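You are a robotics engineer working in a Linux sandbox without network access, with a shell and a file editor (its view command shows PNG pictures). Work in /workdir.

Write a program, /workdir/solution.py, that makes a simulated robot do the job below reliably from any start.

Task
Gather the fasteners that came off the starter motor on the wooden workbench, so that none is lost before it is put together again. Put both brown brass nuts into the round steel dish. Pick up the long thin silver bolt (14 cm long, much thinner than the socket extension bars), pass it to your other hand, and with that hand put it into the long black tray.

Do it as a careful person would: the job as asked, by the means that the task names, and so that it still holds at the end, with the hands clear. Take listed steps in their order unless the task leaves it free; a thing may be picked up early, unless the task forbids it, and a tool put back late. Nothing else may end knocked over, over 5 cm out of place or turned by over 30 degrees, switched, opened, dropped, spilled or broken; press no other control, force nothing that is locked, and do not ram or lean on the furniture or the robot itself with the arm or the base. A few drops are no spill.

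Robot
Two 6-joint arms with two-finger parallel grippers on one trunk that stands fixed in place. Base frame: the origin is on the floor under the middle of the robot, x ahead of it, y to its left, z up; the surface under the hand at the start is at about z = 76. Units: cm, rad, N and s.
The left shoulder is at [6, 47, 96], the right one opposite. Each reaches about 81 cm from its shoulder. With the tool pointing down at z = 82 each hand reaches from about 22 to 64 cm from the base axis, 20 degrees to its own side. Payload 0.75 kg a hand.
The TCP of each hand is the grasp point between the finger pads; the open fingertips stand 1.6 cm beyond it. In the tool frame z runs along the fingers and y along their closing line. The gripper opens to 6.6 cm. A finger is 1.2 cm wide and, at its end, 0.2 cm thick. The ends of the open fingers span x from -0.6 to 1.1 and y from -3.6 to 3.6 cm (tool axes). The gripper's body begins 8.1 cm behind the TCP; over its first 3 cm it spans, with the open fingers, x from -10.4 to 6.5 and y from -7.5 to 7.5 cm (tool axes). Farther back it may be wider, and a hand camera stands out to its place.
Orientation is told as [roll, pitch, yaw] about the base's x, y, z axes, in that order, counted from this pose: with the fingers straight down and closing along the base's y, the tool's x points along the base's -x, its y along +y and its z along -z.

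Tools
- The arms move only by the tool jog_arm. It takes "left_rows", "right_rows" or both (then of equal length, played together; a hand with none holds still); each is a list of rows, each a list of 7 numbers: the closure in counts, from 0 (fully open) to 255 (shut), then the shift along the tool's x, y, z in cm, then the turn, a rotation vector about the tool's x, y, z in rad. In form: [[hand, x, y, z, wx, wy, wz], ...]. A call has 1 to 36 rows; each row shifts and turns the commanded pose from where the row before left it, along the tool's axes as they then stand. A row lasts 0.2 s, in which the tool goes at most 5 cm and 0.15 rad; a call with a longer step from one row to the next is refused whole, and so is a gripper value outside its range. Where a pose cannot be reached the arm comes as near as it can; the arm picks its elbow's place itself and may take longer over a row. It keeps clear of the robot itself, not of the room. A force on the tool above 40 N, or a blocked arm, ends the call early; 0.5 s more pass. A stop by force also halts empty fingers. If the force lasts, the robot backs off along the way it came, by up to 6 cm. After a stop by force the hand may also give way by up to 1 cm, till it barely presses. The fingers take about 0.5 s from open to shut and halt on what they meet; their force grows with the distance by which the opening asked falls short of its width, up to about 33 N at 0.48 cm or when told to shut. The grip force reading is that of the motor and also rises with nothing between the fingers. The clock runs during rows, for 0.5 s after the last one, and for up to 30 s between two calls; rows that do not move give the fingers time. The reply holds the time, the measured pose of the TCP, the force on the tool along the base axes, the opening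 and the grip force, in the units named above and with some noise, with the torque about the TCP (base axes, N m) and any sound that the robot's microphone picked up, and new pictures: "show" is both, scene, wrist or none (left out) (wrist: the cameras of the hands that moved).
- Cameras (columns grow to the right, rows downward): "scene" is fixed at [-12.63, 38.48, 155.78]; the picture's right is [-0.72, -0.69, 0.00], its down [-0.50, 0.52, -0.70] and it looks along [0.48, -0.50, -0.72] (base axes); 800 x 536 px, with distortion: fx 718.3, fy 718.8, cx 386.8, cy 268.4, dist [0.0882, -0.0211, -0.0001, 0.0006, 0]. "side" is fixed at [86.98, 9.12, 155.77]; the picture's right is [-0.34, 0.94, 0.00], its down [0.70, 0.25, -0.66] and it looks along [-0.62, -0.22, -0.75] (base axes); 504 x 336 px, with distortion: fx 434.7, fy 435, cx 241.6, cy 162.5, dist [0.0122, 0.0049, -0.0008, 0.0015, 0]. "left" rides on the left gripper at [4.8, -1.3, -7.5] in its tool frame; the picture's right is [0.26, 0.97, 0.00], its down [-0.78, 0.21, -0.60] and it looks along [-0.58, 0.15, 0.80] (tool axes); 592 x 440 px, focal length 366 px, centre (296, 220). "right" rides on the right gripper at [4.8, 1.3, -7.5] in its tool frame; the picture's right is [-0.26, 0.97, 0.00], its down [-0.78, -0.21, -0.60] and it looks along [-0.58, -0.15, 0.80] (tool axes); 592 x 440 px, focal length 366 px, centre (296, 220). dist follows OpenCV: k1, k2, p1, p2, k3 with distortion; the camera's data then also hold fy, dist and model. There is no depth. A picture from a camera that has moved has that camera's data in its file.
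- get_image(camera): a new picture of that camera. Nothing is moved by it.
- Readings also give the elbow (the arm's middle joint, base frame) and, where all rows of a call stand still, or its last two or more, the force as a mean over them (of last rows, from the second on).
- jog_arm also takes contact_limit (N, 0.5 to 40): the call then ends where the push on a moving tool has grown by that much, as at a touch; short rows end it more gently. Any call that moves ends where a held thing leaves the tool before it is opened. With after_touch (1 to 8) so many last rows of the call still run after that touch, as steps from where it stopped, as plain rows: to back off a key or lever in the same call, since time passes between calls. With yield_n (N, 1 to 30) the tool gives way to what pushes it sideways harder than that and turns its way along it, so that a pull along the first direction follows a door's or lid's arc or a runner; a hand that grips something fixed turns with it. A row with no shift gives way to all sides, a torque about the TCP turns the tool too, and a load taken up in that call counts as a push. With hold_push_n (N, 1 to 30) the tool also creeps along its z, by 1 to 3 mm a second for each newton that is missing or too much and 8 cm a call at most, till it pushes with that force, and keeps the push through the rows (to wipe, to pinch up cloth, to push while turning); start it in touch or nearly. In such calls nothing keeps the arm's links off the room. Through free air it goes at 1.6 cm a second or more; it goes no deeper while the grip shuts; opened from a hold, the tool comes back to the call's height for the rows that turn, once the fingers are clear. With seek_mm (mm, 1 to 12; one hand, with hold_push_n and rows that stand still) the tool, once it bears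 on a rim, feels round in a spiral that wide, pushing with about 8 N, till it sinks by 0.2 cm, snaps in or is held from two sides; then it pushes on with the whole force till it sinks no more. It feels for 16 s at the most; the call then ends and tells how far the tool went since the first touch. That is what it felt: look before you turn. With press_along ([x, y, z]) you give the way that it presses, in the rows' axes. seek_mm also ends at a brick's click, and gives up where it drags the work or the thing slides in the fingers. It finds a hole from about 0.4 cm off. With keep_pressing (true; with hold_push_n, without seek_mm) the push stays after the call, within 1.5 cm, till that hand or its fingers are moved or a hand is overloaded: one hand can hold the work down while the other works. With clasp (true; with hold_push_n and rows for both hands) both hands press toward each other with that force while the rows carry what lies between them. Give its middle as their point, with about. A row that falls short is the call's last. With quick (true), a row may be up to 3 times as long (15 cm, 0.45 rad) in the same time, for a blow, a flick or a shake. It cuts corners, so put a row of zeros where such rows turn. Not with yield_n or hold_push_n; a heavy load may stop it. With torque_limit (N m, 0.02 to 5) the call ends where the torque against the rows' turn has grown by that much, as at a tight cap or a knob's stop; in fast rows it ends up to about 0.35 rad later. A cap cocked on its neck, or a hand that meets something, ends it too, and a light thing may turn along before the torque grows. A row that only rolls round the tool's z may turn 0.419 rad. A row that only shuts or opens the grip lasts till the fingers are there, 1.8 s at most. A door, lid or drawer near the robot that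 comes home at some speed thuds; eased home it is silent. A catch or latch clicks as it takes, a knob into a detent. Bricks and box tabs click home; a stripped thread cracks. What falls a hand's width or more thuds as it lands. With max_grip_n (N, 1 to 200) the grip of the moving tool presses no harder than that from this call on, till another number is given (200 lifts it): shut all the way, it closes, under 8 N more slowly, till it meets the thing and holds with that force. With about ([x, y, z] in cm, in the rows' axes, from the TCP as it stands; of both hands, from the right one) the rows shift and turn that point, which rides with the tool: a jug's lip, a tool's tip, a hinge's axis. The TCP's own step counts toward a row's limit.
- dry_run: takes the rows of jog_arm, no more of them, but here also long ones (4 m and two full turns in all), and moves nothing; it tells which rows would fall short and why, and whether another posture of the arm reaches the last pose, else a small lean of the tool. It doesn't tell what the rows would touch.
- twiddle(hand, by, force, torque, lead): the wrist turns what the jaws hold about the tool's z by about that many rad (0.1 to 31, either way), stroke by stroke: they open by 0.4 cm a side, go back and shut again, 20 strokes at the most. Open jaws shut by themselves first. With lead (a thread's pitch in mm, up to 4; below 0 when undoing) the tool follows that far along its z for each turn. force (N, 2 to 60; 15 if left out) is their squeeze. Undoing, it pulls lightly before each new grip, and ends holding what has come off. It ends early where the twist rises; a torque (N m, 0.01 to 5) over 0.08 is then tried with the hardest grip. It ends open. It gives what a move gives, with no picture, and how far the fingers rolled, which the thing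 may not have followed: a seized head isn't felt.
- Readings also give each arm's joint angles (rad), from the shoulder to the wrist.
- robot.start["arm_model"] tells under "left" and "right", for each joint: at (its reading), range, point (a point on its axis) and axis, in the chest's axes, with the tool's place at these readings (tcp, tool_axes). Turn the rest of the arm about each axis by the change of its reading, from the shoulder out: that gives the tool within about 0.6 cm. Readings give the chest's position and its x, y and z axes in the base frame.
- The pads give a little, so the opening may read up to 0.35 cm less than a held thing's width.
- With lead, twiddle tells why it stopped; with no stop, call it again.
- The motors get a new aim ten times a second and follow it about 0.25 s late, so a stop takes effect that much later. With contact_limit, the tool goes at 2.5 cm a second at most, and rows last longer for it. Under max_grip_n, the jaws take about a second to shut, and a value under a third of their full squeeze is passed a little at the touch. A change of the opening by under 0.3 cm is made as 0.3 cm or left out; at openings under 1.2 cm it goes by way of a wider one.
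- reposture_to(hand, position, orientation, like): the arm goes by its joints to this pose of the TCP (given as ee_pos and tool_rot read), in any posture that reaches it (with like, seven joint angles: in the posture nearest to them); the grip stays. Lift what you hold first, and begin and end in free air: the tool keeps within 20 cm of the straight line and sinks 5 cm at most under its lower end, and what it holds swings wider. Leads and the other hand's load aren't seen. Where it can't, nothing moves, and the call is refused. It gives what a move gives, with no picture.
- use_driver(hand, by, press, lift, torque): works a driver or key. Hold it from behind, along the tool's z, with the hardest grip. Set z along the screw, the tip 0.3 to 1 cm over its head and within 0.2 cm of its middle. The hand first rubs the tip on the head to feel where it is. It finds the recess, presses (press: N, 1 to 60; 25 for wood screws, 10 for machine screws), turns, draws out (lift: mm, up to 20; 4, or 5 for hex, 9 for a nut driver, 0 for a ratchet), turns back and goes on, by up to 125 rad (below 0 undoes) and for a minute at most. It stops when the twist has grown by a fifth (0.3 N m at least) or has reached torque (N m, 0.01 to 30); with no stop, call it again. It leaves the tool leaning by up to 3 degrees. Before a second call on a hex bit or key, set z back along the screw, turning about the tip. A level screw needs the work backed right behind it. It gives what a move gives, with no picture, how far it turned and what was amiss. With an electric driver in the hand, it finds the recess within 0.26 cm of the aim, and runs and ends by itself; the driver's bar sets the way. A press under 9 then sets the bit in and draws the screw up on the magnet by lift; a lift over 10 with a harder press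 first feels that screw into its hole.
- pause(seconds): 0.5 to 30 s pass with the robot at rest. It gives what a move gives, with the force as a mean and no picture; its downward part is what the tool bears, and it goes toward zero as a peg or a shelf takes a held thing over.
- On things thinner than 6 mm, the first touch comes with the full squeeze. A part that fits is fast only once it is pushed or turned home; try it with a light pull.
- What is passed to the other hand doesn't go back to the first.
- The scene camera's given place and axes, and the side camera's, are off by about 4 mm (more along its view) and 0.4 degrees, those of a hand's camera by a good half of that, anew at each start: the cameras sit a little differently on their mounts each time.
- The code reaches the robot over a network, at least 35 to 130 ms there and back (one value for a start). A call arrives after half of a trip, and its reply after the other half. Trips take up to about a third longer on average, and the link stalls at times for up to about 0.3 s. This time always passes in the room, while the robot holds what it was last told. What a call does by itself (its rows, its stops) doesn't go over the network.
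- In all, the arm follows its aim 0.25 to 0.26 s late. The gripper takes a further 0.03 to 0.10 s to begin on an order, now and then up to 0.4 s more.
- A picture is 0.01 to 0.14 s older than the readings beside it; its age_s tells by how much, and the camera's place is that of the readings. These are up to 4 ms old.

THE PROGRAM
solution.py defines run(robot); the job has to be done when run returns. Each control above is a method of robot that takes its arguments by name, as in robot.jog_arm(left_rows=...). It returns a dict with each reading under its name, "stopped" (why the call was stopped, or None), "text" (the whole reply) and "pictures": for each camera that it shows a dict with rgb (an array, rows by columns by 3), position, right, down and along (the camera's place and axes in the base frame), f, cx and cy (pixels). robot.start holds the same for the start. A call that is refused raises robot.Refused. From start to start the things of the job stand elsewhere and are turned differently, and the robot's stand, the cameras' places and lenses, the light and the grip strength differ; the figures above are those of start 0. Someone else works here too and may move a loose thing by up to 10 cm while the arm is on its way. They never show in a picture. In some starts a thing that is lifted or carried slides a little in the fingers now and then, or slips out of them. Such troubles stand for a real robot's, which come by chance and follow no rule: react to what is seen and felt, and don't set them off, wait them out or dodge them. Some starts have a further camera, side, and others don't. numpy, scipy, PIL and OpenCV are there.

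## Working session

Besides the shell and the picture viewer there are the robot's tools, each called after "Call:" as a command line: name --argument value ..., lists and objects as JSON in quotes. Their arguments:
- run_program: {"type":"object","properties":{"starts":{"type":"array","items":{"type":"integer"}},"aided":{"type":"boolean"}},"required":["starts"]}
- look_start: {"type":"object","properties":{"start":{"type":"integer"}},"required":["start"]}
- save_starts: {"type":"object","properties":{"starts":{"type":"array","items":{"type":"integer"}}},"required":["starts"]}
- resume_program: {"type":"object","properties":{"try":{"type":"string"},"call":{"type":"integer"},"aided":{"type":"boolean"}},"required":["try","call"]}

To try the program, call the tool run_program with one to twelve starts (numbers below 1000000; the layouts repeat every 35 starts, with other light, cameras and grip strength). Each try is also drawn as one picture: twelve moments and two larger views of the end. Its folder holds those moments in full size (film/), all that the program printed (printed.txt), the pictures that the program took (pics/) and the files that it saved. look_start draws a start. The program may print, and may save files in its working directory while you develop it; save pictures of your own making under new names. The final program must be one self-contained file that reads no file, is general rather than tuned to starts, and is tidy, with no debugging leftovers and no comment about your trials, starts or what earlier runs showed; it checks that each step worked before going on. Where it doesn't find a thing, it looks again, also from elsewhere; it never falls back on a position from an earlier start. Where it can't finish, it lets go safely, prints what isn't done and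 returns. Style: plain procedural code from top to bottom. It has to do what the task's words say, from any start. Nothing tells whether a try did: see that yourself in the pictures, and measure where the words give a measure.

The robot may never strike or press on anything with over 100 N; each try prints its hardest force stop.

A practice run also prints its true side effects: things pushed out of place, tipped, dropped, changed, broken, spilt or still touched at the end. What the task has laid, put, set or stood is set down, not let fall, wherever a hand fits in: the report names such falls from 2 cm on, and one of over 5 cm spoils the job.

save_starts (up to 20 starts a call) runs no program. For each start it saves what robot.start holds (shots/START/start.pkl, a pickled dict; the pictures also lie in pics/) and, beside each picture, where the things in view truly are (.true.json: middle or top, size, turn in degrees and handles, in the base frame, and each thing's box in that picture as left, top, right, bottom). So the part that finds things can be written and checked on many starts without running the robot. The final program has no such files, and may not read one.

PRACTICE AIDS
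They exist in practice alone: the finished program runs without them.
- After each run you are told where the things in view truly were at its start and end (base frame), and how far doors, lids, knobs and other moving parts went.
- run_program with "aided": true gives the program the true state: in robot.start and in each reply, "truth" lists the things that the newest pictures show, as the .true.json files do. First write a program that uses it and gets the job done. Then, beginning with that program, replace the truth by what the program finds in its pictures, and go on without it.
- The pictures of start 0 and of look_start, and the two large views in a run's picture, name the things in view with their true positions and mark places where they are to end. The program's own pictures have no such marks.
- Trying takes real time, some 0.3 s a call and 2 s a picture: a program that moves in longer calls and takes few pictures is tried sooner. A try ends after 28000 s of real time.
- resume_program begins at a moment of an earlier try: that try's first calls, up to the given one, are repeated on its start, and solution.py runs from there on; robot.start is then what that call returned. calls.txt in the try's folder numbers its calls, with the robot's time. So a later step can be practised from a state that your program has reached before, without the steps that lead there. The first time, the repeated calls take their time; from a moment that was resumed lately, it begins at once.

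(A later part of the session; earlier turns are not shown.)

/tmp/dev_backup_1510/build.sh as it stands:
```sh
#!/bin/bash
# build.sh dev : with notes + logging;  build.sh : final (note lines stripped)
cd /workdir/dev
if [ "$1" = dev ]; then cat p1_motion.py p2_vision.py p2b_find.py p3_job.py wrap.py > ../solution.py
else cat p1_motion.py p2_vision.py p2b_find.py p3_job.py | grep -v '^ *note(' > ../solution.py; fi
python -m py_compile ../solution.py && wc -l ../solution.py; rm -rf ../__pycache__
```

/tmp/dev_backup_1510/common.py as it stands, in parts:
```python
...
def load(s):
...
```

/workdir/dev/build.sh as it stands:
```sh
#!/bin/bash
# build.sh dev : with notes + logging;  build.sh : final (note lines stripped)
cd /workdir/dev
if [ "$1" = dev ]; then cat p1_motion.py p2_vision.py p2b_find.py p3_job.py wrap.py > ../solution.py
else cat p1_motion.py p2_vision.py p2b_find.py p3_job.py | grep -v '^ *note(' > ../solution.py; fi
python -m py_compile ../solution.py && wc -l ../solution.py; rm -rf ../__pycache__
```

```bash
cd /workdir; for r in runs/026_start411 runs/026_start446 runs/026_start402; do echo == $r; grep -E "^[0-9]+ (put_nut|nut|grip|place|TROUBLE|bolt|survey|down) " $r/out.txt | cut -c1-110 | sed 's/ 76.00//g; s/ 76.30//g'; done
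```

```text
== runs/026_start411
23 survey dish [33.83 -20.40] tray [34.70 -45.60] 2.05 nuts [[37.43 12.36] [45.14 -2.12 76.3
23 put_nut right [45.14 -2.12] 1.71 0.01
26 nut {place=[45.45 -1.95] yaw=-0.18 seen=1.00 contrast=0.86} plan 1.98 49.92 20
40 down [-0.10 -0.09 0.24]
42 grip 1.21
46 place 0.01 [36.73 -21.93 77.40] 15.00 0
65 down [-0.06 -0.05 0.67]
70 put_nut left [37.43 12.36] 0.01 44.81
75 nut {place=[37.34 12.41] yaw=0.85 seen=1.00 contrast=0.90} plan 0.05 -11.35 0
93 down [0.05 -0.04 -0.06]
95 grip 1.21
97 place 0.00 [32.00 3.00] -30.00 0
117 down [-0.04 0.02 -0.09]
122 put_nut right [31.89 3.09] 0.53 0.01
128 nut {place=[32.16 3.24] yaw=0.50 seen=1.00 contrast=0.86} plan 0.71 28.65 10
143 down [-0.00 0.00 0.30]
145 grip 1.21
149 place 0.01 [32.63 -23.03 77.40] 15.00 0
175 down [-0.05 -0.01 0.39]
185 bolt [32.80 -5.96 46.80 -5.93] plan 4.18 [35.80 -5.95] 0.13 20 -0.14
200 down [0.00 -0.02 -0.17]
203 grip 0.31 [0.17 0.02 0.07]
219 grip 0.31
253 down [0.05 -0.02 0.25]
== runs/026_start446
23 survey dish [33.67 -20.50] tray [34.53 -45.67] 2.06 nuts [[37.07 12.27] [44.81 -2.18 76.3
23 put_nut right [44.81 -2.18] 1.53 0.01
26 nut {place=[45.08 -1.82] yaw=0.90 seen=1.00 contrast=0.81} plan 1.95 51.46 15
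41 down [-0.00 -0.03 0.11]
43 grip 1.21
47 place 0.01 [36.60 -21.83 77.40] 15.00 0
71 down [0.04 -0.02 0.47]
76 put_nut left [37.07 12.27] 0.01 44.43
81 nut {place=[37.07 12.35] yaw=0.85 seen=1.00 contrast=0.90} plan 0.05 -11.35 0
99 down [-0.12 0.06 -0.04]
101 grip 1.21
103 place 0.00 [32.00 3.00] -30.00 0
119 down [0.05 -0.01 -0.09]
124 put_nut right [32.10 2.86] 0.52 0.01
130 nut {place=[32.32 3.08] yaw=0.52 seen=1.00 contrast=0.82} plan 0.66 29.97 10
144 down [0.22 0.26 0.16]
146 grip 1.21
150 place 0.01 [32.50 -22.86 77.40] 15.00 0
175 down [-0.05 0.04 0.27]
185 bolt [32.45 -5.94 46.45 -5.91] plan 4.02 [35.45 -5.94] 0.14 20 -0.14
202 down [-0.10 0.15 -0.14]
205 grip 0.33 [0.09 0.11 0.11]
221 grip 0.31
250 down [0.04 -0.02 0.13]
== runs/026_start402
23 survey dish [42.77 -11.83] tray [40.57 -39.40] -0.08 nuts [[34.75 14.48] [45.48 12.29 76.
23 put_nut left [34.75 14.48] 0.01 9.31
28 nut {place=[34.74 14.54] yaw=0.62 seen=1.00 contrast=0.91} plan 0.00 -24.24 0
47 down [-0.02 -0.01 0.24]
49 grip 1.20
53 place 9.59 [41.93 -10.61 77.40] -60.00 30
63 down [0.20 -0.21 0.50]
68 put_nut left [45.48 12.29] 0.01 17.04
72 nut {place=[45.47 12.22] yaw=0.97 seen=1.00 contrast=0.90} plan 0.08 -4.24 0
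87 down [-0.00 -0.04 0.27]
89 grip 1.20
93 place 16.73 [45.97 -12.00 77.40] -60.00 40
104 down [0.15 -0.48 0.52]
113 bolt [32.85 -0.72 46.85 -0.73] plan 1.37 [35.85 -0.72] -0.02 5 -0.14
128 down [-0.02 0.01 0.35]
131 grip 0.29 [0.03 0.02 0.51]
146 grip 0.31
175 down [0.05 0.02 0.16]
```

```bash
cd /workdir && dev/build.sh && cp solution.py dev/final_C.py && md5sum solution.py && diff dev/final_B.py solution.py; grep -n -i -E "note\(|[^_]open\(|pickle|truth|debug|start [0-9]|trial" solution.py; awk 'length>118' solution.py | wc -l; python3 -c "
import random
r=random.SystemRandom(); print([r.randrange(1000,1000000) for _ in range(12)])"
```

```text
1143 ../solution.py
6ee8b327185af0d371d9458644b8f8d0  solution.py
23a24
> ACROSS_FLATS = 1.33                  # a nut that reads wider is held by its corners
922,923c923,924
<     """Take the nut that is easiest to take to the dish. One that no hand can bring all the way
<     is set down where the other hand reaches it."""
---
>     """Take the nut that is easiest to grip to the dish. It is set down on the bench instead, to be
>     taken anew, if only the other hand reaches the dish well or if it is held by its corners."""
925a927
>     by_bench = min(plan.cost for plan in places) + 20
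928,929c930,931
<     pick, place, arm, index = min(choices, key=lambda choice: choice[0].cost + min(choice[1].cost, 20))
<     if pick.cost == np.inf or min(plan.cost for plan in places) == np.inf:
---
>     pick, place, arm, index = min(choices, key=lambda choice: 3 * choice[0].cost + min(choice[1].cost, by_bench))
>     if pick.cost == np.inf or by_bench == np.inf:
934c936,937
<     if place.cost < 20:
---
>     firm = arm.opening < ACROSS_FLATS
>     if firm and place.cost < by_bench:
937c940
<     into_dish = place.cost < 20
---
>     into_dish = firm and place.cost < by_bench
939c942,943
<         spots = bench_spots(job, other, heading(job.dish.place - other.shoulder))
---
>         taker = other if firm else arm
>         spots = bench_spots(job, taker, heading(job.dish.place - taker.shoulder))
942c946
<             raise Trouble("there is no place that both hands reach")
---
>             raise Trouble("there is no clear place to set the nut down")
0
[267149, 586363, 355597, 330043, 587923, 908100, 882705, 766519, 825494, 69522, 674265, 94059]
```

Call:
run_program --starts '[267149,586363,355597,330043,587923,908100,882705,766519,825494,69522,674265,94059]'

```text
start 267149: the program ran to its end; ended at 258 s after 187 calls; force stops 0; side effects: none; picture: runs/027_start267149/film.png
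truly, at the start (base frame, cm): terminal nut middle [36.7, 8.5, 76.3], turned 176.0 degrees; steel parts dish middle [38.3, -13.0, 78.1], turned 16.0 degrees; terminal nut middle [49.9, 11.7, 76.3], turned -81.0 degrees; 5 mm through bolt middle [40.0, -1.0, 76.3], turned -90.0 degrees; black tray top [41.1, -40.7, 76.4], turned -126.0 degrees; parts tray middle [41.1, -40.7, 78.8], turned -126.0 degrees; pinion middle [58.2, 8.9, 81.4], turned to 0.0 degrees (shut 0.0, open 360.0); left case latch middle [55.8, -31.7, 76.5], turned to 0.0 degrees (shut -90.0, open 0.0); swivel adapter middle [62.0, -30.6, 78.0], turned -180.0 degrees; swivel block middle [62.0, -31.5, 78.0], turned to -0.0 degrees (shut -40.0, open 40.0)
truly, at the end (base frame, cm): terminal nut middle [37.6, -11.6, 77.7], turned 119.0 degrees; steel parts dish middle [38.3, -12.9, 78.1], turned 17.0 degrees; terminal nut middle [39.3, -14.6, 77.7], turned -119.0 degrees; 5 mm through bolt middle [40.9, -40.3, 76.7], turned 142.0 degrees; black tray top [40.8, -40.5, 76.4], turned -126.0 degrees; parts tray middle [40.8, -40.5, 78.8], turned -126.0 degrees; right case latch middle [55.8, -51.0, 76.5], turned to 0.0 degrees (shut -90.0, open 0.0); left case latch middle [55.8, -31.7, 76.5], turned to 0.0 degrees (shut -90.0, open 0.0); swivel adapter's drive middle [62.0, -32.5, 78.0], turned to 0.0 degrees (shut -40.0, open 40.0); swivel block middle [62.0, -31.5, 78.0], turned to -0.0 degrees (shut -40.0, open 40.0); swivel adapter middle [62.0, -30.6, 78.0], turned -180.0 degrees
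truly, parts that move: pinion turns from 0 (shut) to 360 (open) degrees: 0 at the start, 0 to 0 on the way, 0 at the end; left case latch turns from -90 (shut) to 0 (open) degrees: 0 at the start, 0 to 0 on the way, 0 at the end; swivel block turns from -40 (shut) to 40 (open) degrees: -0 at the start, -0 to -0 on the way, -0 at the end; right case latch turns from -90 (shut) to 0 (open) degrees: 0 at the start, 0 to 0 on the way, 0 at the end; swivel adapter's drive turns from -40 (shut) to 40 (open) degrees: 0 at the start, 0 to 0 on the way, 0 at the end; tee bar head slides from -49 (shut) to 49 (open) mm: -0 at the start, -0 to -0 on the way, -0 at the end; ratchet reversing lever turns from -25 (shut) to 0 (open) degrees: -25 at the start, -25 to -25 on the way, -25 at the end
Done: both nuts are in the dish and the bolt is in the tray.

start 586363: the program ran to its end; ended at 286 s after 203 calls; force stops 0; side effects: none; picture: runs/027_start586363/film.png
truly, at the start (base frame, cm): terminal nut middle [34.4, 28.2, 76.3], turned -161.0 degrees; steel parts dish middle [45.0, 2.0, 78.1], turned -90.0 degrees; terminal nut middle [52.3, 23.9, 76.3], turned 59.0 degrees; 5 mm through bolt middle [40.0, 14.0, 76.3], turned -90.0 degrees; black tray top [34.6, -21.2, 76.4], turned 110.0 degrees; parts tray middle [34.6, -21.2, 78.8], turned 110.0 degrees; left case latch middle [55.8, -16.7, 76.5], turned to 0.0 degrees (shut -90.0, open 0.0); swivel adapter middle [62.0, -15.6, 78.0], turned -180.0 degrees; swivel block middle [62.0, -16.5, 78.0], turned to -0.0 degrees (shut -40.0, open 40.0); swivel adapter's drive middle [62.0, -17.5, 78.0], turned to 0.0 degrees (shut -40.0, open 40.0); pinion middle [58.2, 23.9, 81.4], turned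 to 0.0 degrees (shut 0.0, open 360.0); tee bar head middle [64.5, -20.4, 77.9], slid to -0.0 (shut -4.9, open 4.9); sliding tee bar middle [64.8, -20.4, 78.0], turned -180.0 degrees; long extension bar middle [66.8, -21.8, 78.0], turned 0.0 degrees; drive adapter middle [69.7, -11.5, 76.9], turned -112.0 degrees; right case latch middle [55.8, -36.0, 76.5], turned to 0.0 degrees (shut -90.0, open 0.0)
truly, at the end (base frame, cm): terminal nut middle [42.7, 3.7, 77.7], turned -151.0 degrees; steel parts dish middle [45.0, 2.0, 78.1], turned -90.0 degrees; terminal nut middle [45.1, 5.4, 77.7], turned 14.0 degrees; 5 mm through bolt middle [34.4, -21.3, 76.7], turned 19.0 degrees; black tray top [34.6, -21.2, 76.4], turned 110.0 degrees; parts tray middle [34.6, -21.2, 78.8], turned 110.0 degrees; right case latch middle [55.8, -36.0, 76.5], turned to 0.0 degrees (shut -90.0, open 0.0); pinion middle [58.2, 23.9, 81.4], turned to 0.0 degrees (shut 0.0, open 360.0)
truly, parts that move: left case latch turns from -90 (shut) to 0 (open) degrees: 0 at the start, 0 to 0 on the way, 0 at the end; swivel block turns from -40 (shut) to 40 (open) degrees: -0 at the start, -0 to -0 on the way, -0 at the end; swivel adapter's drive turns from -40 (shut) to 40 (open) degrees: 0 at the start, 0 to 0 on the way, 0 at the end; pinion turns from 0 (shut) to 360 (open) degrees: 0 at the start, 0 to 0 on the way, 0 at the end; tee bar head slides from -49 (shut) to 49 (open) mm: -0 at the start, -0 to -0 on the way, -0 at the end; right case latch turns from -90 (shut) to 0 (open) degrees: 0 at the start, 0 to 0 on the way, 0 at the end; ratchet reversing lever turns from -25 (shut) to 0 (open) degrees: -25 at the start, -25 to -25 on the way, -25 at the end
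Done: both nuts are in the dish and the bolt is in the tray.

start 355597: the program ran to its end; ended at 285 s after 211 calls; force stops 0; side effects: none; picture: runs/027_start355597/film.png
truly, at the start (base frame, cm): terminal nut middle [43.2, 32.1, 76.3], turned -106.0 degrees; steel parts dish middle [39.5, 2.0, 78.1], turned 67.0 degrees; terminal nut middle [34.4, 19.4, 76.3], turned -31.0 degrees; 5 mm through bolt middle [40.0, 14.0, 76.3], turned -90.0 degrees; black tray top [39.9, -25.6, 76.4], turned -108.0 degrees; parts tray middle [39.9, -25.6, 78.8], turned -108.0 degrees; left case latch middle [55.8, -16.7, 76.5], turned to 0.0 degrees (shut -90.0, open 0.0); swivel adapter middle [62.0, -15.6, 78.0], turned -180.0 degrees; swivel block middle [62.0, -16.5, 78.0], turned to -0.0 degrees (shut -40.0, open 40.0); swivel adapter's drive middle [62.0, -17.5, 78.0], turned to 0.0 degrees (shut -40.0, open 40.0); pinion middle [58.2, 23.9, 81.4], turned to 0.0 degrees (shut 0.0, open 360.0); tee bar head middle [64.5, -20.4, 77.9], slid to -0.0 (shut -4.9, open 4.9); sliding tee bar middle [64.8, -20.4, 78.0], turned -180.0 degrees; drive adapter middle [69.7, -11.5, 76.9], turned -112.0 degrees; long extension bar middle [66.8, -21.8, 78.0], turned 0.0 degrees; ratchet reversing lever middle [70.2, -16.8, 78.7], turned to -25.0 degrees (shut -25.0, open 0.0)
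truly, at the end (base frame, cm): terminal nut middle [37.2, 3.8, 77.7], turned -151.0 degrees; steel parts dish middle [39.5, 2.1, 78.1], turned 67.0 degrees; terminal nut middle [40.6, 3.6, 77.7], turned -30.0 degrees; 5 mm through bolt middle [40.3, -26.1, 76.7], turned 161.0 degrees; black tray top [40.4, -25.7, 76.4], turned -108.0 degrees; parts tray middle [40.4, -25.7, 78.8], turned -108.0 degrees; right case latch middle [55.8, -36.0, 76.5], turned to 0.0 degrees (shut -90.0, open 0.0); pinion middle [58.2, 23.9, 81.4], turned to 0.0 degrees (shut 0.0, open 360.0)
truly, parts that move: left case latch turns from -90 (shut) to 0 (open) degrees: 0 at the start, 0 to 0 on the way, 0 at the end; swivel block turns from -40 (shut) to 40 (open) degrees: -0 at the start, -0 to -0 on the way, -0 at the end; swivel adapter's drive turns from -40 (shut) to 40 (open) degrees: 0 at the start, 0 to 0 on the way, 0 at the end; pinion turns from 0 (shut) to 360 (open) degrees: 0 at the start, 0 to 0 on the way, 0 at the end; tee bar head slides from -49 (shut) to 49 (open) mm: -0 at the start, -0 to -0 on the way, -0 at the end; ratchet reversing lever turns from -25 (shut) to 0 (open) degrees: -25 at the start, -25 to -25 on the way, -25 at the end; right case latch turns from -90 (shut) to 0 (open) degrees: 0 at the start, 0 to 0 on the way, 0 at the end
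Done: both nuts are in the dish and the bolt is in the tray.

start 330043: the program ran to its end; ended at 352 s after 253 calls; force stops 0; side effects: none; picture: runs/027_start330043/film.png
truly, at the start (base frame, cm): terminal nut middle [27.6, 4.5, 76.3], turned 43.0 degrees; steel parts dish middle [37.5, -10.1, 78.1], turned -172.0 degrees; terminal nut middle [40.7, 15.9, 76.3], turned -131.0 degrees; 5 mm through bolt middle [40.0, 4.0, 76.3], turned -90.0 degrees; black tray top [35.6, -34.8, 76.4], turned -19.0 degrees; pinion middle [58.2, 13.9, 81.4], turned to 0.0 degrees (shut 0.0, open 360.0); parts tray middle [35.6, -34.8, 78.8], turned -19.0 degrees; starter motor middle [67.7, 7.6, 79.6], turned -117.0 degrees; left case latch middle [55.8, -26.7, 76.5], turned to 0.0 degrees (shut -90.0, open 0.0); swivel adapter middle [62.0, -25.6, 78.0], turned -180.0 degrees; swivel block middle [62.0, -26.5, 78.0], turned to -0.0 degrees (shut -40.0, open 40.0); swivel adapter's drive middle [62.0, -27.5, 78.0], turned to 0.0 degrees (shut -40.0, open 40.0)
truly, at the end (base frame, cm): terminal nut middle [34.3, -10.2, 77.7], turned 29.0 degrees; steel parts dish middle [37.5, -10.1, 78.1], turned -172.0 degrees; terminal nut middle [36.1, -7.5, 77.7], turned 180.0 degrees; 5 mm through bolt middle [35.1, -35.3, 76.7], turned 69.0 degrees; black tray top [35.6, -34.8, 76.4], turned -19.0 degrees; parts tray middle [35.6, -34.8, 78.8], turned -19.0 degrees; right case latch middle [55.8, -46.0, 76.5], turned to 0.0 degrees (shut -90.0, open 0.0); left case latch middle [55.8, -26.7, 76.5], turned to 0.0 degrees (shut -90.0, open 0.0)
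truly, parts that move: pinion turns from 0 (shut) to 360 (open) degrees: 0 at the start, 0 to 0 on the way, 0 at the end; left case latch turns from -90 (shut) to 0 (open) degrees: 0 at the start, 0 to 0 on the way, 0 at the end; swivel block turns from -40 (shut) to 40 (open) degrees: -0 at the start, -0 to -0 on the way, -0 at the end; swivel adapter's drive turns from -40 (shut) to 40 (open) degrees: 0 at the start, 0 to 0 on the way, 0 at the end; right case latch turns from -90 (shut) to 0 (open) degrees: 0 at the start, 0 to 0 on the way, 0 at the end; tee bar head slides from -49 (shut) to 49 (open) mm: -0 at the start, -0 to -0 on the way, -0 at the end
Starting over: stopped in row 5 (left hand): the held thing left the tool; the commanded pose is now the measured one
Done: both nuts are in the dish and the bolt is in the tray.

start 587923: the program ran to its end; ended at 326 s after 243 calls; force stops 0; side effects: none; picture: runs/027_start587923/film.png
truly, at the start (base frame, cm): terminal nut middle [27.6, 4.5, 76.3], turned 43.0 degrees; steel parts dish middle [37.5, -10.1, 78.1], turned -172.0 degrees; terminal nut middle [40.7, 15.9, 76.3], turned -131.0 degrees; 5 mm through bolt middle [40.0, 4.0, 76.3], turned -90.0 degrees; black tray top [35.6, -34.8, 76.4], turned -19.0 degrees; pinion middle [58.2, 13.9, 81.4], turned to 0.0 degrees (shut 0.0, open 360.0); parts tray middle [35.6, -34.8, 78.8], turned -19.0 degrees; starter motor middle [67.7, 7.6, 79.6], turned -117.0 degrees; left case latch middle [55.8, -26.7, 76.5], turned to 0.0 degrees (shut -90.0, open 0.0)
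truly, at the end (base frame, cm): terminal nut middle [34.6, -10.5, 77.7], turned 29.0 degrees; steel parts dish middle [37.5, -10.1, 78.1], turned -172.0 degrees; terminal nut middle [36.3, -7.5, 77.7], turned 180.0 degrees; 5 mm through bolt middle [35.4, -34.9, 76.7], turned 70.0 degrees; black tray top [35.7, -34.4, 76.4], turned -18.0 degrees; parts tray middle [35.7, -34.4, 78.8], turned -18.0 degrees; right case latch middle [55.8, -46.0, 76.5], turned to 0.0 degrees (shut -90.0, open 0.0); left case latch middle [55.8, -26.7, 76.5], turned to 0.0 degrees (shut -90.0, open 0.0)
truly, parts that move: pinion turns from 0 (shut) to 360 (open) degrees: 0 at the start, 0 to 0 on the way, 0 at the end; left case latch turns from -90 (shut) to 0 (open) degrees: 0 at the start, 0 to 0 on the way, 0 at the end; right case latch turns from -90 (shut) to 0 (open) degrees: 0 at the start, 0 to 0 on the way, 0 at the end; swivel adapter's drive turns from -40 (shut) to 40 (open) degrees: 0 at the start, 0 to 0 on the way, 0 at the end; swivel block turns from -40 (shut) to 40 (open) degrees: -0 at the start, -0 to -0 on the way, -0 at the end; tee bar head slides from -49 (shut) to 49 (open) mm: -0 at the start, -0 to -0 on the way, -0 at the end
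Starting over: the bolt isn't in the left hand
Done: both nuts are in the dish and the bolt is in the tray.

start 908100: the program ran to its end; ended at 351 s after 254 calls; force stops 0; side effects: none; picture: runs/027_start908100/film.png
truly, at the start (base frame, cm): terminal nut middle [33.2, 3.2, 76.3], turned -123.0 degrees; steel parts dish middle [35.4, -11.9, 78.1], turned -99.0 degrees; terminal nut middle [46.6, 13.7, 76.3], turned -96.0 degrees; 5 mm through bolt middle [40.0, -1.0, 76.3], turned -90.0 degrees; black tray top [41.1, -45.8, 76.4], turned -70.0 degrees; pinion middle [58.2, 8.9, 81.4], turned to 0.0 degrees (shut 0.0, open 360.0); parts tray middle [41.1, -45.8, 78.8], turned -70.0 degrees; left case latch middle [55.8, -31.7, 76.5], turned to 0.0 degrees (shut -90.0, open 0.0); starter motor middle [67.7, 2.6, 79.6], turned -117.0 degrees; swivel adapter middle [62.0, -30.6, 78.0], turned -180.0 degrees; swivel block middle [62.0, -31.5, 78.0], turned to -0.0 degrees (shut -40.0, open 40.0); swivel adapter's drive middle [62.0, -32.5, 78.0], turned to 0.0 degrees (shut -40.0, open 40.0); tee bar head middle [64.5, -35.4, 77.9], slid to -0.0 (shut -4.9, open 4.9); sliding tee bar middle [64.8, -35.4, 78.0], turned 180.0 degrees
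truly, at the end (base frame, cm): terminal nut middle [31.9, -12.1, 77.7], turned -152.0 degrees; steel parts dish middle [35.4, -11.9, 78.1], turned -99.0 degrees; terminal nut middle [33.9, -9.3, 77.7], turned -120.0 degrees; 5 mm through bolt middle [40.6, -45.6, 76.7], turned 21.0 degrees; black tray top [41.3, -45.7, 76.4], turned -70.0 degrees; parts tray middle [41.3, -45.7, 78.8], turned -70.0 degrees; right case latch middle [55.8, -51.0, 76.5], turned to 0.0 degrees (shut -90.0, open 0.0); left case latch middle [55.8, -31.7, 76.5], turned to 0.0 degrees (shut -90.0, open 0.0); swivel adapter's drive middle [62.0, -32.5, 78.0], turned to 0.0 degrees (shut -40.0, open 40.0); swivel block middle [62.0, -31.5, 78.0], turned to -0.0 degrees (shut -40.0, open 40.0); swivel adapter middle [62.0, -30.6, 78.0], turned -180.0 degrees
truly, parts that move: pinion turns from 0 (shut) to 360 (open) degrees: 0 at the start, 0 to 0 on the way, 0 at the end; left case latch turns from -90 (shut) to 0 (open) degrees: 0 at the start, 0 to 0 on the way, 0 at the end; swivel block turns from -40 (shut) to 40 (open) degrees: -0 at the start, -0 to -0 on the way, -0 at the end; swivel adapter's drive turns from -40 (shut) to 40 (open) degrees: 0 at the start, 0 to 0 on the way, 0 at the end; tee bar head slides from -49 (shut) to 49 (open) mm: -0 at the start, -0 to -0 on the way, -0 at the end; right case latch turns from -90 (shut) to 0 (open) degrees: 0 at the start, 0 to 0 on the way, 0 at the end
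Starting over: stopped in row 5 (left hand): the held thing left the tool; the commanded pose is now the measured one
Done: both nuts are in the dish and the bolt is in the tray.

start 882705: the program ran to its end; ended at 367 s after 261 calls; force stops 0; side effects: none; picture: runs/027_start882705/film.png
truly, at the start (base frame, cm): terminal nut middle [49.4, 28.5, 76.3], turned 44.0 degrees; steel parts dish middle [43.4, 0.6, 78.1], turned 6.0 degrees; terminal nut middle [39.5, 22.6, 76.3], turned -107.0 degrees; 5 mm through bolt middle [40.0, 14.0, 76.3], turned -90.0 degrees; black tray top [33.0, -27.5, 76.4], turned -52.0 degrees; parts tray middle [33.0, -27.5, 78.8], turned -52.0 degrees; left case latch middle [55.8, -16.7, 76.5], turned to 0.0 degrees (shut -90.0, open 0.0); swivel adapter middle [62.0, -15.6, 78.0], turned -180.0 degrees; swivel block middle [62.0, -16.5, 78.0], turned to -0.0 degrees (shut -40.0, open 40.0); swivel adapter's drive middle [62.0, -17.5, 78.0], turned to 0.0 degrees (shut -40.0, open 40.0); pinion middle [58.2, 23.9, 81.4], turned to 0.0 degrees (shut 0.0, open 360.0); tee bar head middle [64.5, -20.4, 77.9], slid to -0.0 (shut -4.9, open 4.9); sliding tee bar middle [64.8, -20.4, 78.0], turned -180.0 degrees; drive adapter middle [69.7, -11.5, 76.9], turned -112.0 degrees; long extension bar middle [66.8, -21.8, 78.0], turned 0.0 degrees; black hex key middle [69.0, 5.7, 76.2], turned 2.0 degrees
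truly, at the end (base frame, cm): terminal nut middle [40.5, 0.9, 77.7], turned 45.0 degrees; steel parts dish middle [43.4, 0.6, 78.1], turned 6.0 degrees; terminal nut middle [42.1, 3.4, 77.7], turned -90.0 degrees; 5 mm through bolt middle [32.6, -27.3, 76.7], turned -140.0 degrees; black tray top [32.5, -27.9, 76.4], turned -52.0 degrees; parts tray middle [32.5, -27.9, 78.8], turned -52.0 degrees; right case latch middle [55.8, -36.0, 76.5], turned to 0.0 degrees (shut -90.0, open 0.0); pinion middle [58.2, 23.9, 81.4], turned to 0.0 degrees (shut 0.0, open 360.0)
truly, parts that move: left case latch turns from -90 (shut) to 0 (open) degrees: 0 at the start, 0 to 0 on the way, 0 at the end; swivel block turns from -40 (shut) to 40 (open) degrees: -0 at the start, -0 to -0 on the way, -0 at the end; swivel adapter's drive turns from -40 (shut) to 40 (open) degrees: 0 at the start, 0 to 0 on the way, 0 at the end; pinion turns from 0 (shut) to 360 (open) degrees: 0 at the start, 0 to 0 on the way, 0 at the end; tee bar head slides from -49 (shut) to 49 (open) mm: -0 at the start, -0 to -0 on the way, -0 at the end; right case latch turns from -90 (shut) to 0 (open) degrees: 0 at the start, 0 to 0 on the way, 0 at the end; ratchet reversing lever turns from -25 (shut) to 0 (open) degrees: -25 at the start, -25 to -25 on the way, -25 at the end
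Starting over: the bolt isn't in the left hand
Done: both nuts are in the dish and the bolt is in the tray.

start 766519: the program ran to its end; ended at 278 s after 206 calls; force stops 0; side effects: none; picture: runs/027_start766519/film.png
truly, at the start (base frame, cm): terminal nut middle [46.9, 27.9, 76.3], turned 129.0 degrees; steel parts dish middle [31.5, 1.0, 78.1], turned 41.0 degrees; terminal nut middle [52.7, 20.5, 76.3], turned -30.0 degrees; 5 mm through bolt middle [40.0, 14.0, 76.3], turned -90.0 degrees; black tray top [34.9, -23.1, 76.4], turned -13.0 degrees; parts tray middle [34.9, -23.1, 78.8], turned -13.0 degrees; pinion middle [58.2, 23.9, 81.4], turned to 0.0 degrees (shut 0.0, open 360.0); left case latch middle [55.8, -16.7, 76.5], turned to 0.0 degrees (shut -90.0, open 0.0); swivel adapter middle [62.0, -15.6, 78.0], turned -180.0 degrees; swivel block middle [62.0, -16.5, 78.0], turned to -0.0 degrees (shut -40.0, open 40.0); swivel adapter's drive middle [62.0, -17.5, 78.0], turned to 0.0 degrees (shut -40.0, open 40.0); starter motor middle [67.7, 17.6, 79.6], turned -117.0 degrees; tee bar head middle [64.5, -20.4, 77.9], slid to -0.0 (shut -4.9, open 4.9); sliding tee bar middle [64.8, -20.4, 78.0], turned -180.0 degrees; drive adapter middle [69.7, -11.5, 76.9], turned -112.0 degrees; long extension bar middle [66.8, -21.8, 78.0], turned 0.0 degrees
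truly, at the end (base frame, cm): terminal nut middle [32.2, 2.3, 77.7], turned 89.0 degrees; steel parts dish middle [31.5, 1.0, 78.1], turned 41.0 degrees; terminal nut middle [28.6, 2.7, 77.7], turned -31.0 degrees; 5 mm through bolt middle [34.7, -23.6, 76.7], turned 75.0 degrees; black tray top [34.8, -23.5, 76.4], turned -13.0 degrees; parts tray middle [34.8, -23.5, 78.8], turned -13.0 degrees; right case latch middle [55.8, -36.0, 76.5], turned to 0.0 degrees (shut -90.0, open 0.0); pinion middle [58.2, 23.9, 81.4], turned to 0.0 degrees (shut 0.0, open 360.0)
truly, parts that move: pinion turns from 0 (shut) to 360 (open) degrees: 0 at the start, 0 to 0 on the way, 0 at the end; left case latch turns from -90 (shut) to 0 (open) degrees: 0 at the start, 0 to 0 on the way, 0 at the end; swivel block turns from -40 (shut) to 40 (open) degrees: -0 at the start, -0 to -0 on the way, -0 at the end; swivel adapter's drive turns from -40 (shut) to 40 (open) degrees: 0 at the start, 0 to 0 on the way, 0 at the end; tee bar head slides from -49 (shut) to 49 (open) mm: -0 at the start, -0 to -0 on the way, -0 at the end; right case latch turns from -90 (shut) to 0 (open) degrees: 0 at the start, 0 to 0 on the way, 0 at the end; ratchet reversing lever turns from -25 (shut) to 0 (open) degrees: -25 at the start, -25 to -25 on the way, -25 at the end
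Done: both nuts are in the dish and the bolt is in the tray.

start 825494: the program ran to its end; ended at 281 s after 209 calls; force stops 0; side effects: none; picture: runs/027_start825494/film.png
truly, at the start (base frame, cm): terminal nut middle [46.9, 27.9, 76.3], turned 129.0 degrees; steel parts dish middle [31.5, 1.0, 78.1], turned 41.0 degrees; terminal nut middle [52.7, 20.5, 76.3], turned -30.0 degrees; 5 mm through bolt middle [40.0, 14.0, 76.3], turned -90.0 degrees; black tray top [34.9, -23.1, 76.4], turned -13.0 degrees; pinion middle [58.2, 23.9, 81.4], turned to 0.0 degrees (shut 0.0, open 360.0); parts tray middle [34.9, -23.1, 78.8], turned -13.0 degrees; left case latch middle [55.8, -16.7, 76.5], turned to 0.0 degrees (shut -90.0, open 0.0); starter motor middle [67.7, 17.6, 79.6], turned -117.0 degrees; swivel adapter middle [62.0, -15.6, 78.0], turned -180.0 degrees; swivel block middle [62.0, -16.5, 78.0], turned to -0.0 degrees (shut -40.0, open 40.0); swivel adapter's drive middle [62.0, -17.5, 78.0], turned to 0.0 degrees (shut -40.0, open 40.0); tee bar head middle [64.5, -20.4, 77.9], slid to -0.0 (shut -4.9, open 4.9); 8 mm deep socket middle [76.0, 33.4, 76.6], turned 43.0 degrees; sliding tee bar middle [64.8, -20.4, 78.0], turned -180.0 degrees; right case latch middle [55.8, -36.0, 76.5], turned to 0.0 degrees (shut -90.0, open 0.0)
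truly, at the end (base frame, cm): terminal nut middle [32.3, 2.4, 77.7], turned 90.0 degrees; steel parts dish middle [31.5, 1.0, 78.1], turned 41.0 degrees; terminal nut middle [28.7, 2.6, 77.7], turned -31.0 degrees; 5 mm through bolt middle [34.8, -23.6, 76.7], turned 74.0 degrees; black tray top [34.8, -23.6, 76.4], turned -13.0 degrees; parts tray middle [34.8, -23.6, 78.8], turned -13.0 degrees; right case latch middle [55.8, -36.0, 76.5], turned to 0.0 degrees (shut -90.0, open 0.0); pinion middle [58.2, 23.9, 81.4], turned to 0.0 degrees (shut 0.0, open 360.0)
truly, parts that move: pinion turns from 0 (shut) to 360 (open) degrees: 0 at the start, 0 to 0 on the way, 0 at the end; left case latch turns from -90 (shut) to 0 (open) degrees: 0 at the start, 0 to 0 on the way, 0 at the end; swivel block turns from -40 (shut) to 40 (open) degrees: -0 at the start, -0 to -0 on the way, -0 at the end; swivel adapter's drive turns from -40 (shut) to 40 (open) degrees: 0 at the start, 0 to 0 on the way, 0 at the end; tee bar head slides from -49 (shut) to 49 (open) mm: -0 at the start, -0 to -0 on the way, -0 at the end; right case latch turns from -90 (shut) to 0 (open) degrees: 0 at the start, 0 to 0 on the way, 0 at the end
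Done: both nuts are in the dish and the bolt is in the tray.

start 69522: the program ran to its end; ended at 551 s after 410 calls; force stops 0; side effects: none; picture: runs/027_start69522/film.png
truly, at the start (base frame, cm): terminal nut middle [39.6, 20.8, 76.3], turned 162.0 degrees; steel parts dish middle [37.4, -19.0, 78.1], turned 153.0 degrees; terminal nut middle [50.8, 12.8, 76.3], turned -162.0 degrees; 5 mm through bolt middle [40.0, 4.0, 76.3], turned -90.0 degrees; black tray top [41.2, -41.4, 76.4], turned -177.0 degrees; pinion middle [58.2, 13.9, 81.4], turned to 0.0 degrees (shut 0.0, open 360.0); parts tray middle [41.2, -41.4, 78.8], turned -177.0 degrees; left case latch middle [55.8, -26.7, 76.5], turned to 0.0 degrees (shut -90.0, open 0.0); swivel adapter middle [62.0, -25.6, 78.0], turned -180.0 degrees; swivel block middle [62.0, -26.5, 78.0], turned to -0.0 degrees (shut -40.0, open 40.0); swivel adapter's drive middle [62.0, -27.5, 78.0], turned to 0.0 degrees (shut -40.0, open 40.0); starter motor middle [67.7, 7.6, 79.6], turned -117.0 degrees; tee bar head middle [64.5, -30.4, 77.9], slid to -0.0 (shut -4.9, open 4.9); sliding tee bar middle [64.8, -30.4, 78.0], turned 180.0 degrees; right case latch middle [55.8, -46.0, 76.5], turned to 0.0 degrees (shut -90.0, open 0.0); long extension bar middle [66.8, -31.8, 78.0], turned 0.0 degrees
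truly, at the end (base frame, cm): terminal nut middle [39.8, -20.8, 77.7], turned 136.0 degrees; steel parts dish middle [37.4, -19.0, 78.1], turned 153.0 degrees; terminal nut middle [35.8, -21.9, 77.7], turned -165.0 degrees; 5 mm through bolt middle [41.9, -41.6, 76.7], turned 93.0 degrees; black tray top [41.2, -41.4, 76.4], turned -177.0 degrees; parts tray middle [41.2, -41.4, 78.8], turned -177.0 degrees; right case latch middle [55.8, -46.0, 76.5], turned to 0.0 degrees (shut -90.0, open 0.0); left case latch middle [55.8, -26.7, 76.5], turned to 0.0 degrees (shut -90.0, open 0.0); swivel adapter's drive middle [62.0, -27.5, 78.0], turned to 0.0 degrees (shut -40.0, open 40.0); swivel block middle [62.0, -26.5, 78.0], turned to -0.0 degrees (shut -40.0, open 40.0)
truly, parts that move: pinion turns from 0 (shut) to 360 (open) degrees: 0 at the start, 0 to 0 on the way, 0 at the end; left case latch turns from -90 (shut) to 0 (open) degrees: 0 at the start, 0 to 0 on the way, 0 at the end; swivel block turns from -40 (shut) to 40 (open) degrees: -0 at the start, -0 to -0 on the way, -0 at the end; swivel adapter's drive turns from -40 (shut) to 40 (open) degrees: 0 at the start, 0 to 0 on the way, 0 at the end; tee bar head slides from -49 (shut) to 49 (open) mm: -0 at the start, -0 to -0 on the way, -0 at the end; right case latch turns from -90 (shut) to 0 (open) degrees: 0 at the start, 0 to 0 on the way, 0 at the end; ratchet reversing lever turns from -25 (shut) to 0 (open) degrees: -25 at the start, -25 to -25 on the way, -25 at the end
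Starting over: the bolt isn't in the left hand
Starting over: stopped in row 5 (left hand): the held thing left the tool; the commanded pose is now the measured one
Done: both nuts are in the dish and the bolt is in the tray.

start 674265: the program ran to its end; ended at 432 s after 305 calls; force stops 0; side effects: none; picture: runs/027_start674265/film.png
truly, at the start (base frame, cm): terminal nut middle [33.2, 3.2, 76.3], turned -122.0 degrees; steel parts dish middle [35.4, -11.9, 78.1], turned -99.0 degrees; terminal nut middle [46.6, 13.7, 76.3], turned -96.0 degrees; 5 mm through bolt middle [40.0, -1.0, 76.3], turned -90.0 degrees; black tray top [41.1, -45.8, 76.4], turned -70.0 degrees; parts tray middle [41.1, -45.8, 78.8], turned -70.0 degrees; pinion middle [58.2, 8.9, 81.4], turned to 0.0 degrees (shut 0.0, open 360.0); left case latch middle [55.8, -31.7, 76.5], turned to 0.0 degrees (shut -90.0, open 0.0); swivel adapter middle [62.0, -30.6, 78.0], turned -180.0 degrees; swivel block middle [62.0, -31.5, 78.0], turned to -0.0 degrees (shut -40.0, open 40.0); swivel adapter's drive middle [62.0, -32.5, 78.0], turned to 0.0 degrees (shut -40.0, open 40.0); tee bar head middle [64.5, -35.4, 77.9], slid to -0.0 (shut -4.9, open 4.9); sliding tee bar middle [64.8, -35.4, 78.0], turned -180.0 degrees; right case latch middle [55.8, -51.0, 76.5], turned to 0.0 degrees (shut -90.0, open 0.0)
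truly, at the end (base frame, cm): terminal nut middle [32.4, -12.3, 77.7], turned -150.0 degrees; steel parts dish middle [35.4, -11.9, 78.1], turned -99.0 degrees; terminal nut middle [34.5, -9.4, 77.7], turned -120.0 degrees; 5 mm through bolt middle [40.5, -45.9, 76.7], turned -158.0 degrees; black tray top [40.6, -46.0, 76.4], turned -70.0 degrees; parts tray middle [40.6, -46.0, 78.8], turned -70.0 degrees; right case latch middle [55.8, -51.0, 76.5], turned to 0.0 degrees (shut -90.0, open 0.0); left case latch middle [55.8, -31.7, 76.5], turned to 0.0 degrees (shut -90.0, open 0.0); swivel adapter's drive middle [62.0, -32.5, 78.0], turned to 0.0 degrees (shut -40.0, open 40.0); swivel block middle [62.0, -31.5, 78.0], turned to -0.0 degrees (shut -40.0, open 40.0); swivel adapter middle [62.0, -30.6, 78.0], turned -180.0 degrees
truly, parts that move: pinion turns from 0 (shut) to 360 (open) degrees: 0 at the start, 0 to 0 on the way, 0 at the end; left case latch turns from -90 (shut) to 0 (open) degrees: 0 at the start, 0 to 0 on the way, 0 at the end; swivel block turns from -40 (shut) to 40 (open) degrees: -0 at the start, -0 to -0 on the way, -0 at the end; swivel adapter's drive turns from -40 (shut) to 40 (open) degrees: 0 at the start, 0 to 0 on the way, 0 at the end; tee bar head slides from -49 (shut) to 49 (open) mm: -0 at the start, -0 to -0 on the way, -0 at the end; right case latch turns from -90 (shut) to 0 (open) degrees: 0 at the start, 0 to 0 on the way, 0 at the end; ratchet reversing lever turns from -25 (shut) to 0 (open) degrees: -25 at the start, -25 to -25 on the way, -25 at the end
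Starting over: stopped in row 5 (left hand): the held thing left the tool; the commanded pose is now the measured one
Starting over: the bolt isn't in the left hand
Starting over: stopped in row 1 (left hand): the held thing left the tool; the commanded pose is now the measured one
Done: both nuts are in the dish and the bolt is in the tray.

start 94059: the program ran to its end; ended at 355 s after 256 calls; force stops 0; side effects: none; picture: runs/027_start94059/film.png
truly, at the start (base frame, cm): terminal nut middle [36.1, 11.6, 76.3], turned -6.0 degrees; steel parts dish middle [47.7, -4.7, 78.1], turned -75.0 degrees; terminal nut middle [47.1, 20.7, 76.3], turned 107.0 degrees; 5 mm through bolt middle [40.0, 14.0, 76.3], turned -90.0 degrees; black tray top [33.8, -28.3, 76.4], turned -156.0 degrees; pinion middle [58.2, 23.9, 81.4], turned to 0.0 degrees (shut 0.0, open 360.0); parts tray middle [33.8, -28.3, 78.8], turned -156.0 degrees; starter motor middle [67.7, 17.6, 79.6], turned -117.0 degrees; left case latch middle [55.8, -16.7, 76.5], turned to 0.0 degrees (shut -90.0, open 0.0)
truly, at the end (base frame, cm): terminal nut middle [48.5, -6.2, 77.7], turned 15.0 degrees; steel parts dish middle [47.7, -4.7, 78.1], turned -75.0 degrees; terminal nut middle [46.8, -3.4, 77.7], turned 75.0 degrees; 5 mm through bolt middle [33.9, -28.3, 76.7], turned 114.0 degrees; black tray top [33.8, -28.3, 76.4], turned -156.0 degrees; parts tray middle [33.8, -28.3, 78.8], turned -156.0 degrees; right case latch middle [55.8, -36.0, 76.5], turned to 0.0 degrees (shut -90.0, open 0.0); pinion middle [58.2, 23.9, 81.4], turned to 0.0 degrees (shut 0.0, open 360.0)
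truly, parts that move: pinion turns from 0 (shut) to 360 (open) degrees: 0 at the start, 0 to 0 on the way, 0 at the end; left case latch turns from -90 (shut) to 0 (open) degrees: 0 at the start, 0 to 0 on the way, 0 at the end; right case latch turns from -90 (shut) to 0 (open) degrees: 0 at the start, 0 to 0 on the way, 0 at the end; swivel block turns from -40 (shut) to 40 (open) degrees: -0 at the start, -0 to -0 on the way, -0 at the end; swivel adapter's drive turns from -40 (shut) to 40 (open) degrees: 0 at the start, 0 to 0 on the way, 0 at the end; tee bar head slides from -49 (shut) to 49 (open) mm: -0 at the start, -0 to -0 on the way, -0 at the end; ratchet reversing lever turns from -25 (shut) to 0 (open) degrees: -25 at the start, -25 to -25 on the way, -25 at the end
Starting over: stopped in row 5 (left hand): the held thing left the tool; the commanded pose is now the measured one
Done: both nuts are in the dish and the bolt is in the tray.
```

```bash
cd /workdir; python3 - <<'EOF'
import json,glob,cv2,numpy as np
ims=[]
for r in (330043,587923,908100,882705,69522,674265,94059):
    fs=sorted(glob.glob(f'/workdir/runs/027_start{r}/pics/*.json'))[4:]
    P=[(f,json.load(open(f))['position']) for f in fs]
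    seq=''.join('.' if p[2]>100 else f.split('_')[-1][0] for f,p in P)
    print(r,seq)
    for i,(f,p) in enumerate(P[:-3]):
        if p[2]<100 and all(q[2]>100 for _,q in P[i+1:i+4]):
            im=cv2.imread(f[:-5]+'.png'); cv2.putText(im,f"{r} {f.split('/')[-1][:5]}",(5,430),0,1.0,(0,0,255),2); ims.append(cv2.resize(im,None,fx=.55,fy=.55,interpolation=cv2.INTER_AREA))
ims+=[np.zeros_like(ims[0])]*(-len(ims)%4)
cv2.imwrite('/workdir/dev/a.png',np.vstack([np.hstack(ims[i:i+4]) for i in range(0,len(ims),4)]))
EOF
```

```text
330043 .........rrrrllllll..........llrrrr.
587923 .........rrrrllllll..........llrrrr.
908100 .........rrrrllllll..........llrrrr.
882705 .........llllllllll..........llrrrr.
69522 .........lllrrrrlllrrrrll..........ll..........llrrrr.
674265 .........rrrrllllll..........ll..........llrrrr.
94059 .........llllllllll..........llrrrr.
```

View /workdir/dev/a.png

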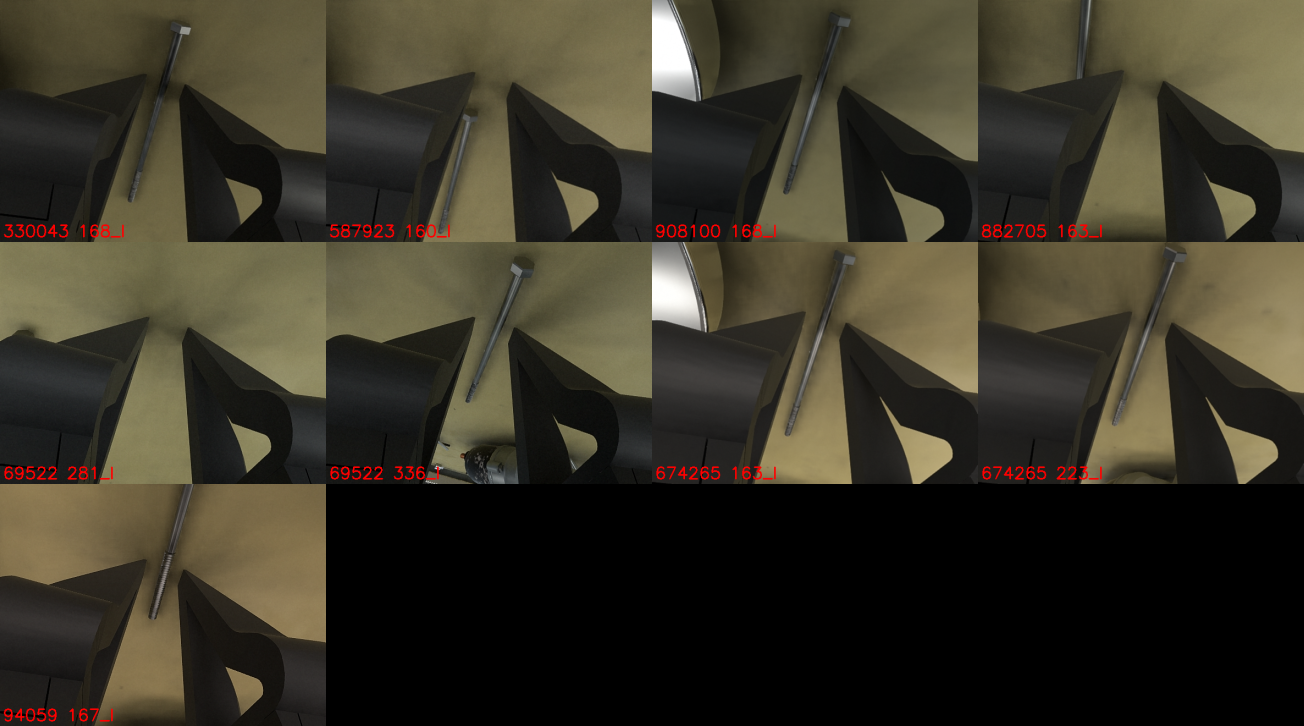

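View /workdir/runs/027_start674265/film.png

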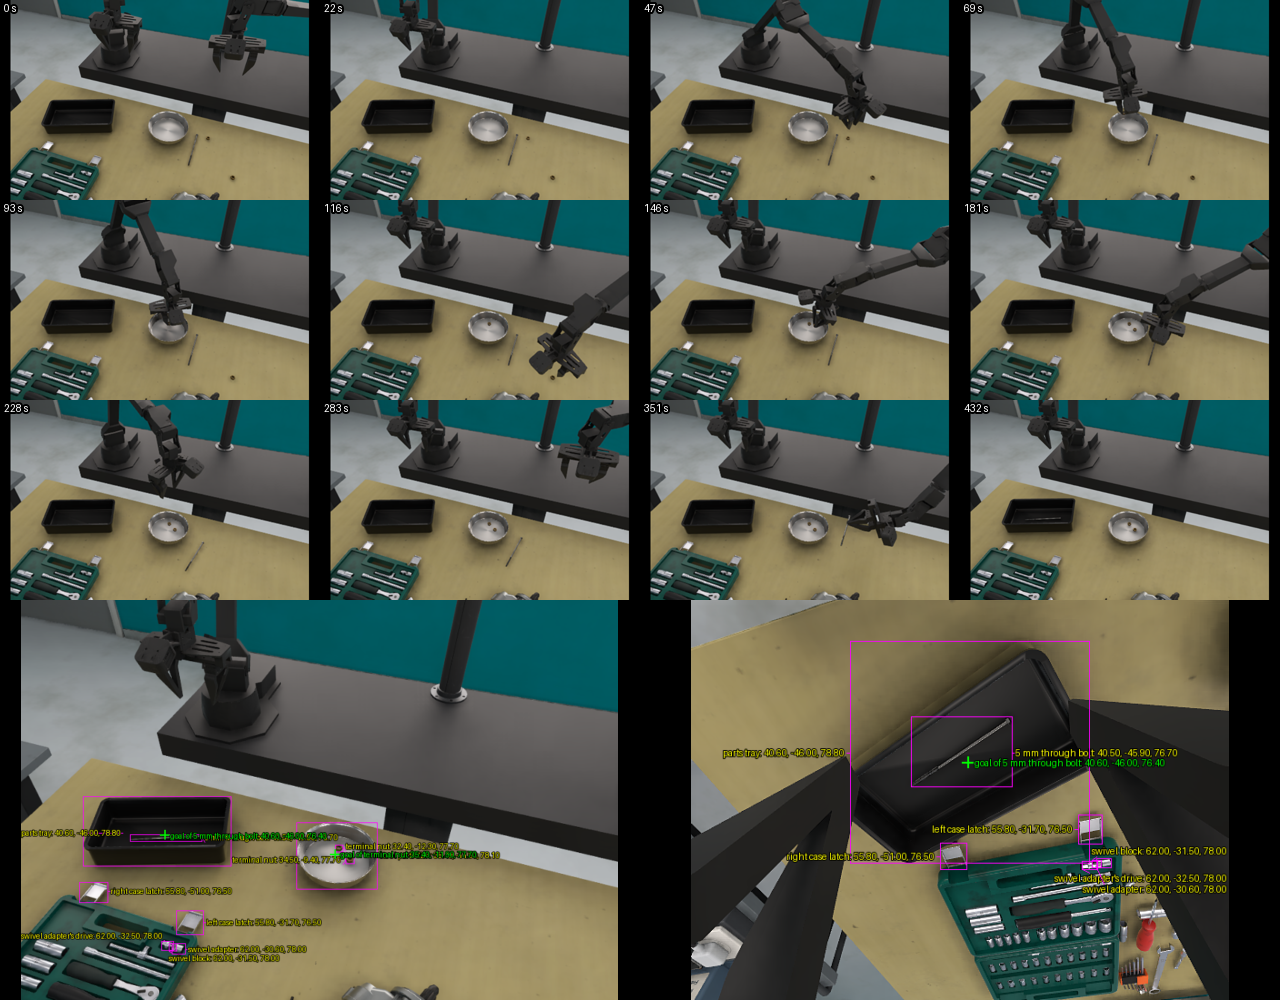

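```bash
cd /workdir && md5sum solution.py dev/final_C.py runs/027_start94059/solution.py && grep -n "^import\|^from" solution.py && tail -qn1 runs/027_*/printed.txt | sort | uniq -c
```

```text
6ee8b327185af0d371d9458644b8f8d0  solution.py
6ee8b327185af0d371d9458644b8f8d0  dev/final_C.py
6ee8b327185af0d371d9458644b8f8d0  runs/027_start94059/solution.py
3:from itertools import combinations, product
4:from types import SimpleNamespace
6:import cv2
7:import numpy as np
8:from scipy import ndimage
9:from scipy.optimize import least_squares
10:from scipy.spatial.transform import Rotation
     12 Done: both nuts are in the dish and the bolt is in the tray.
```

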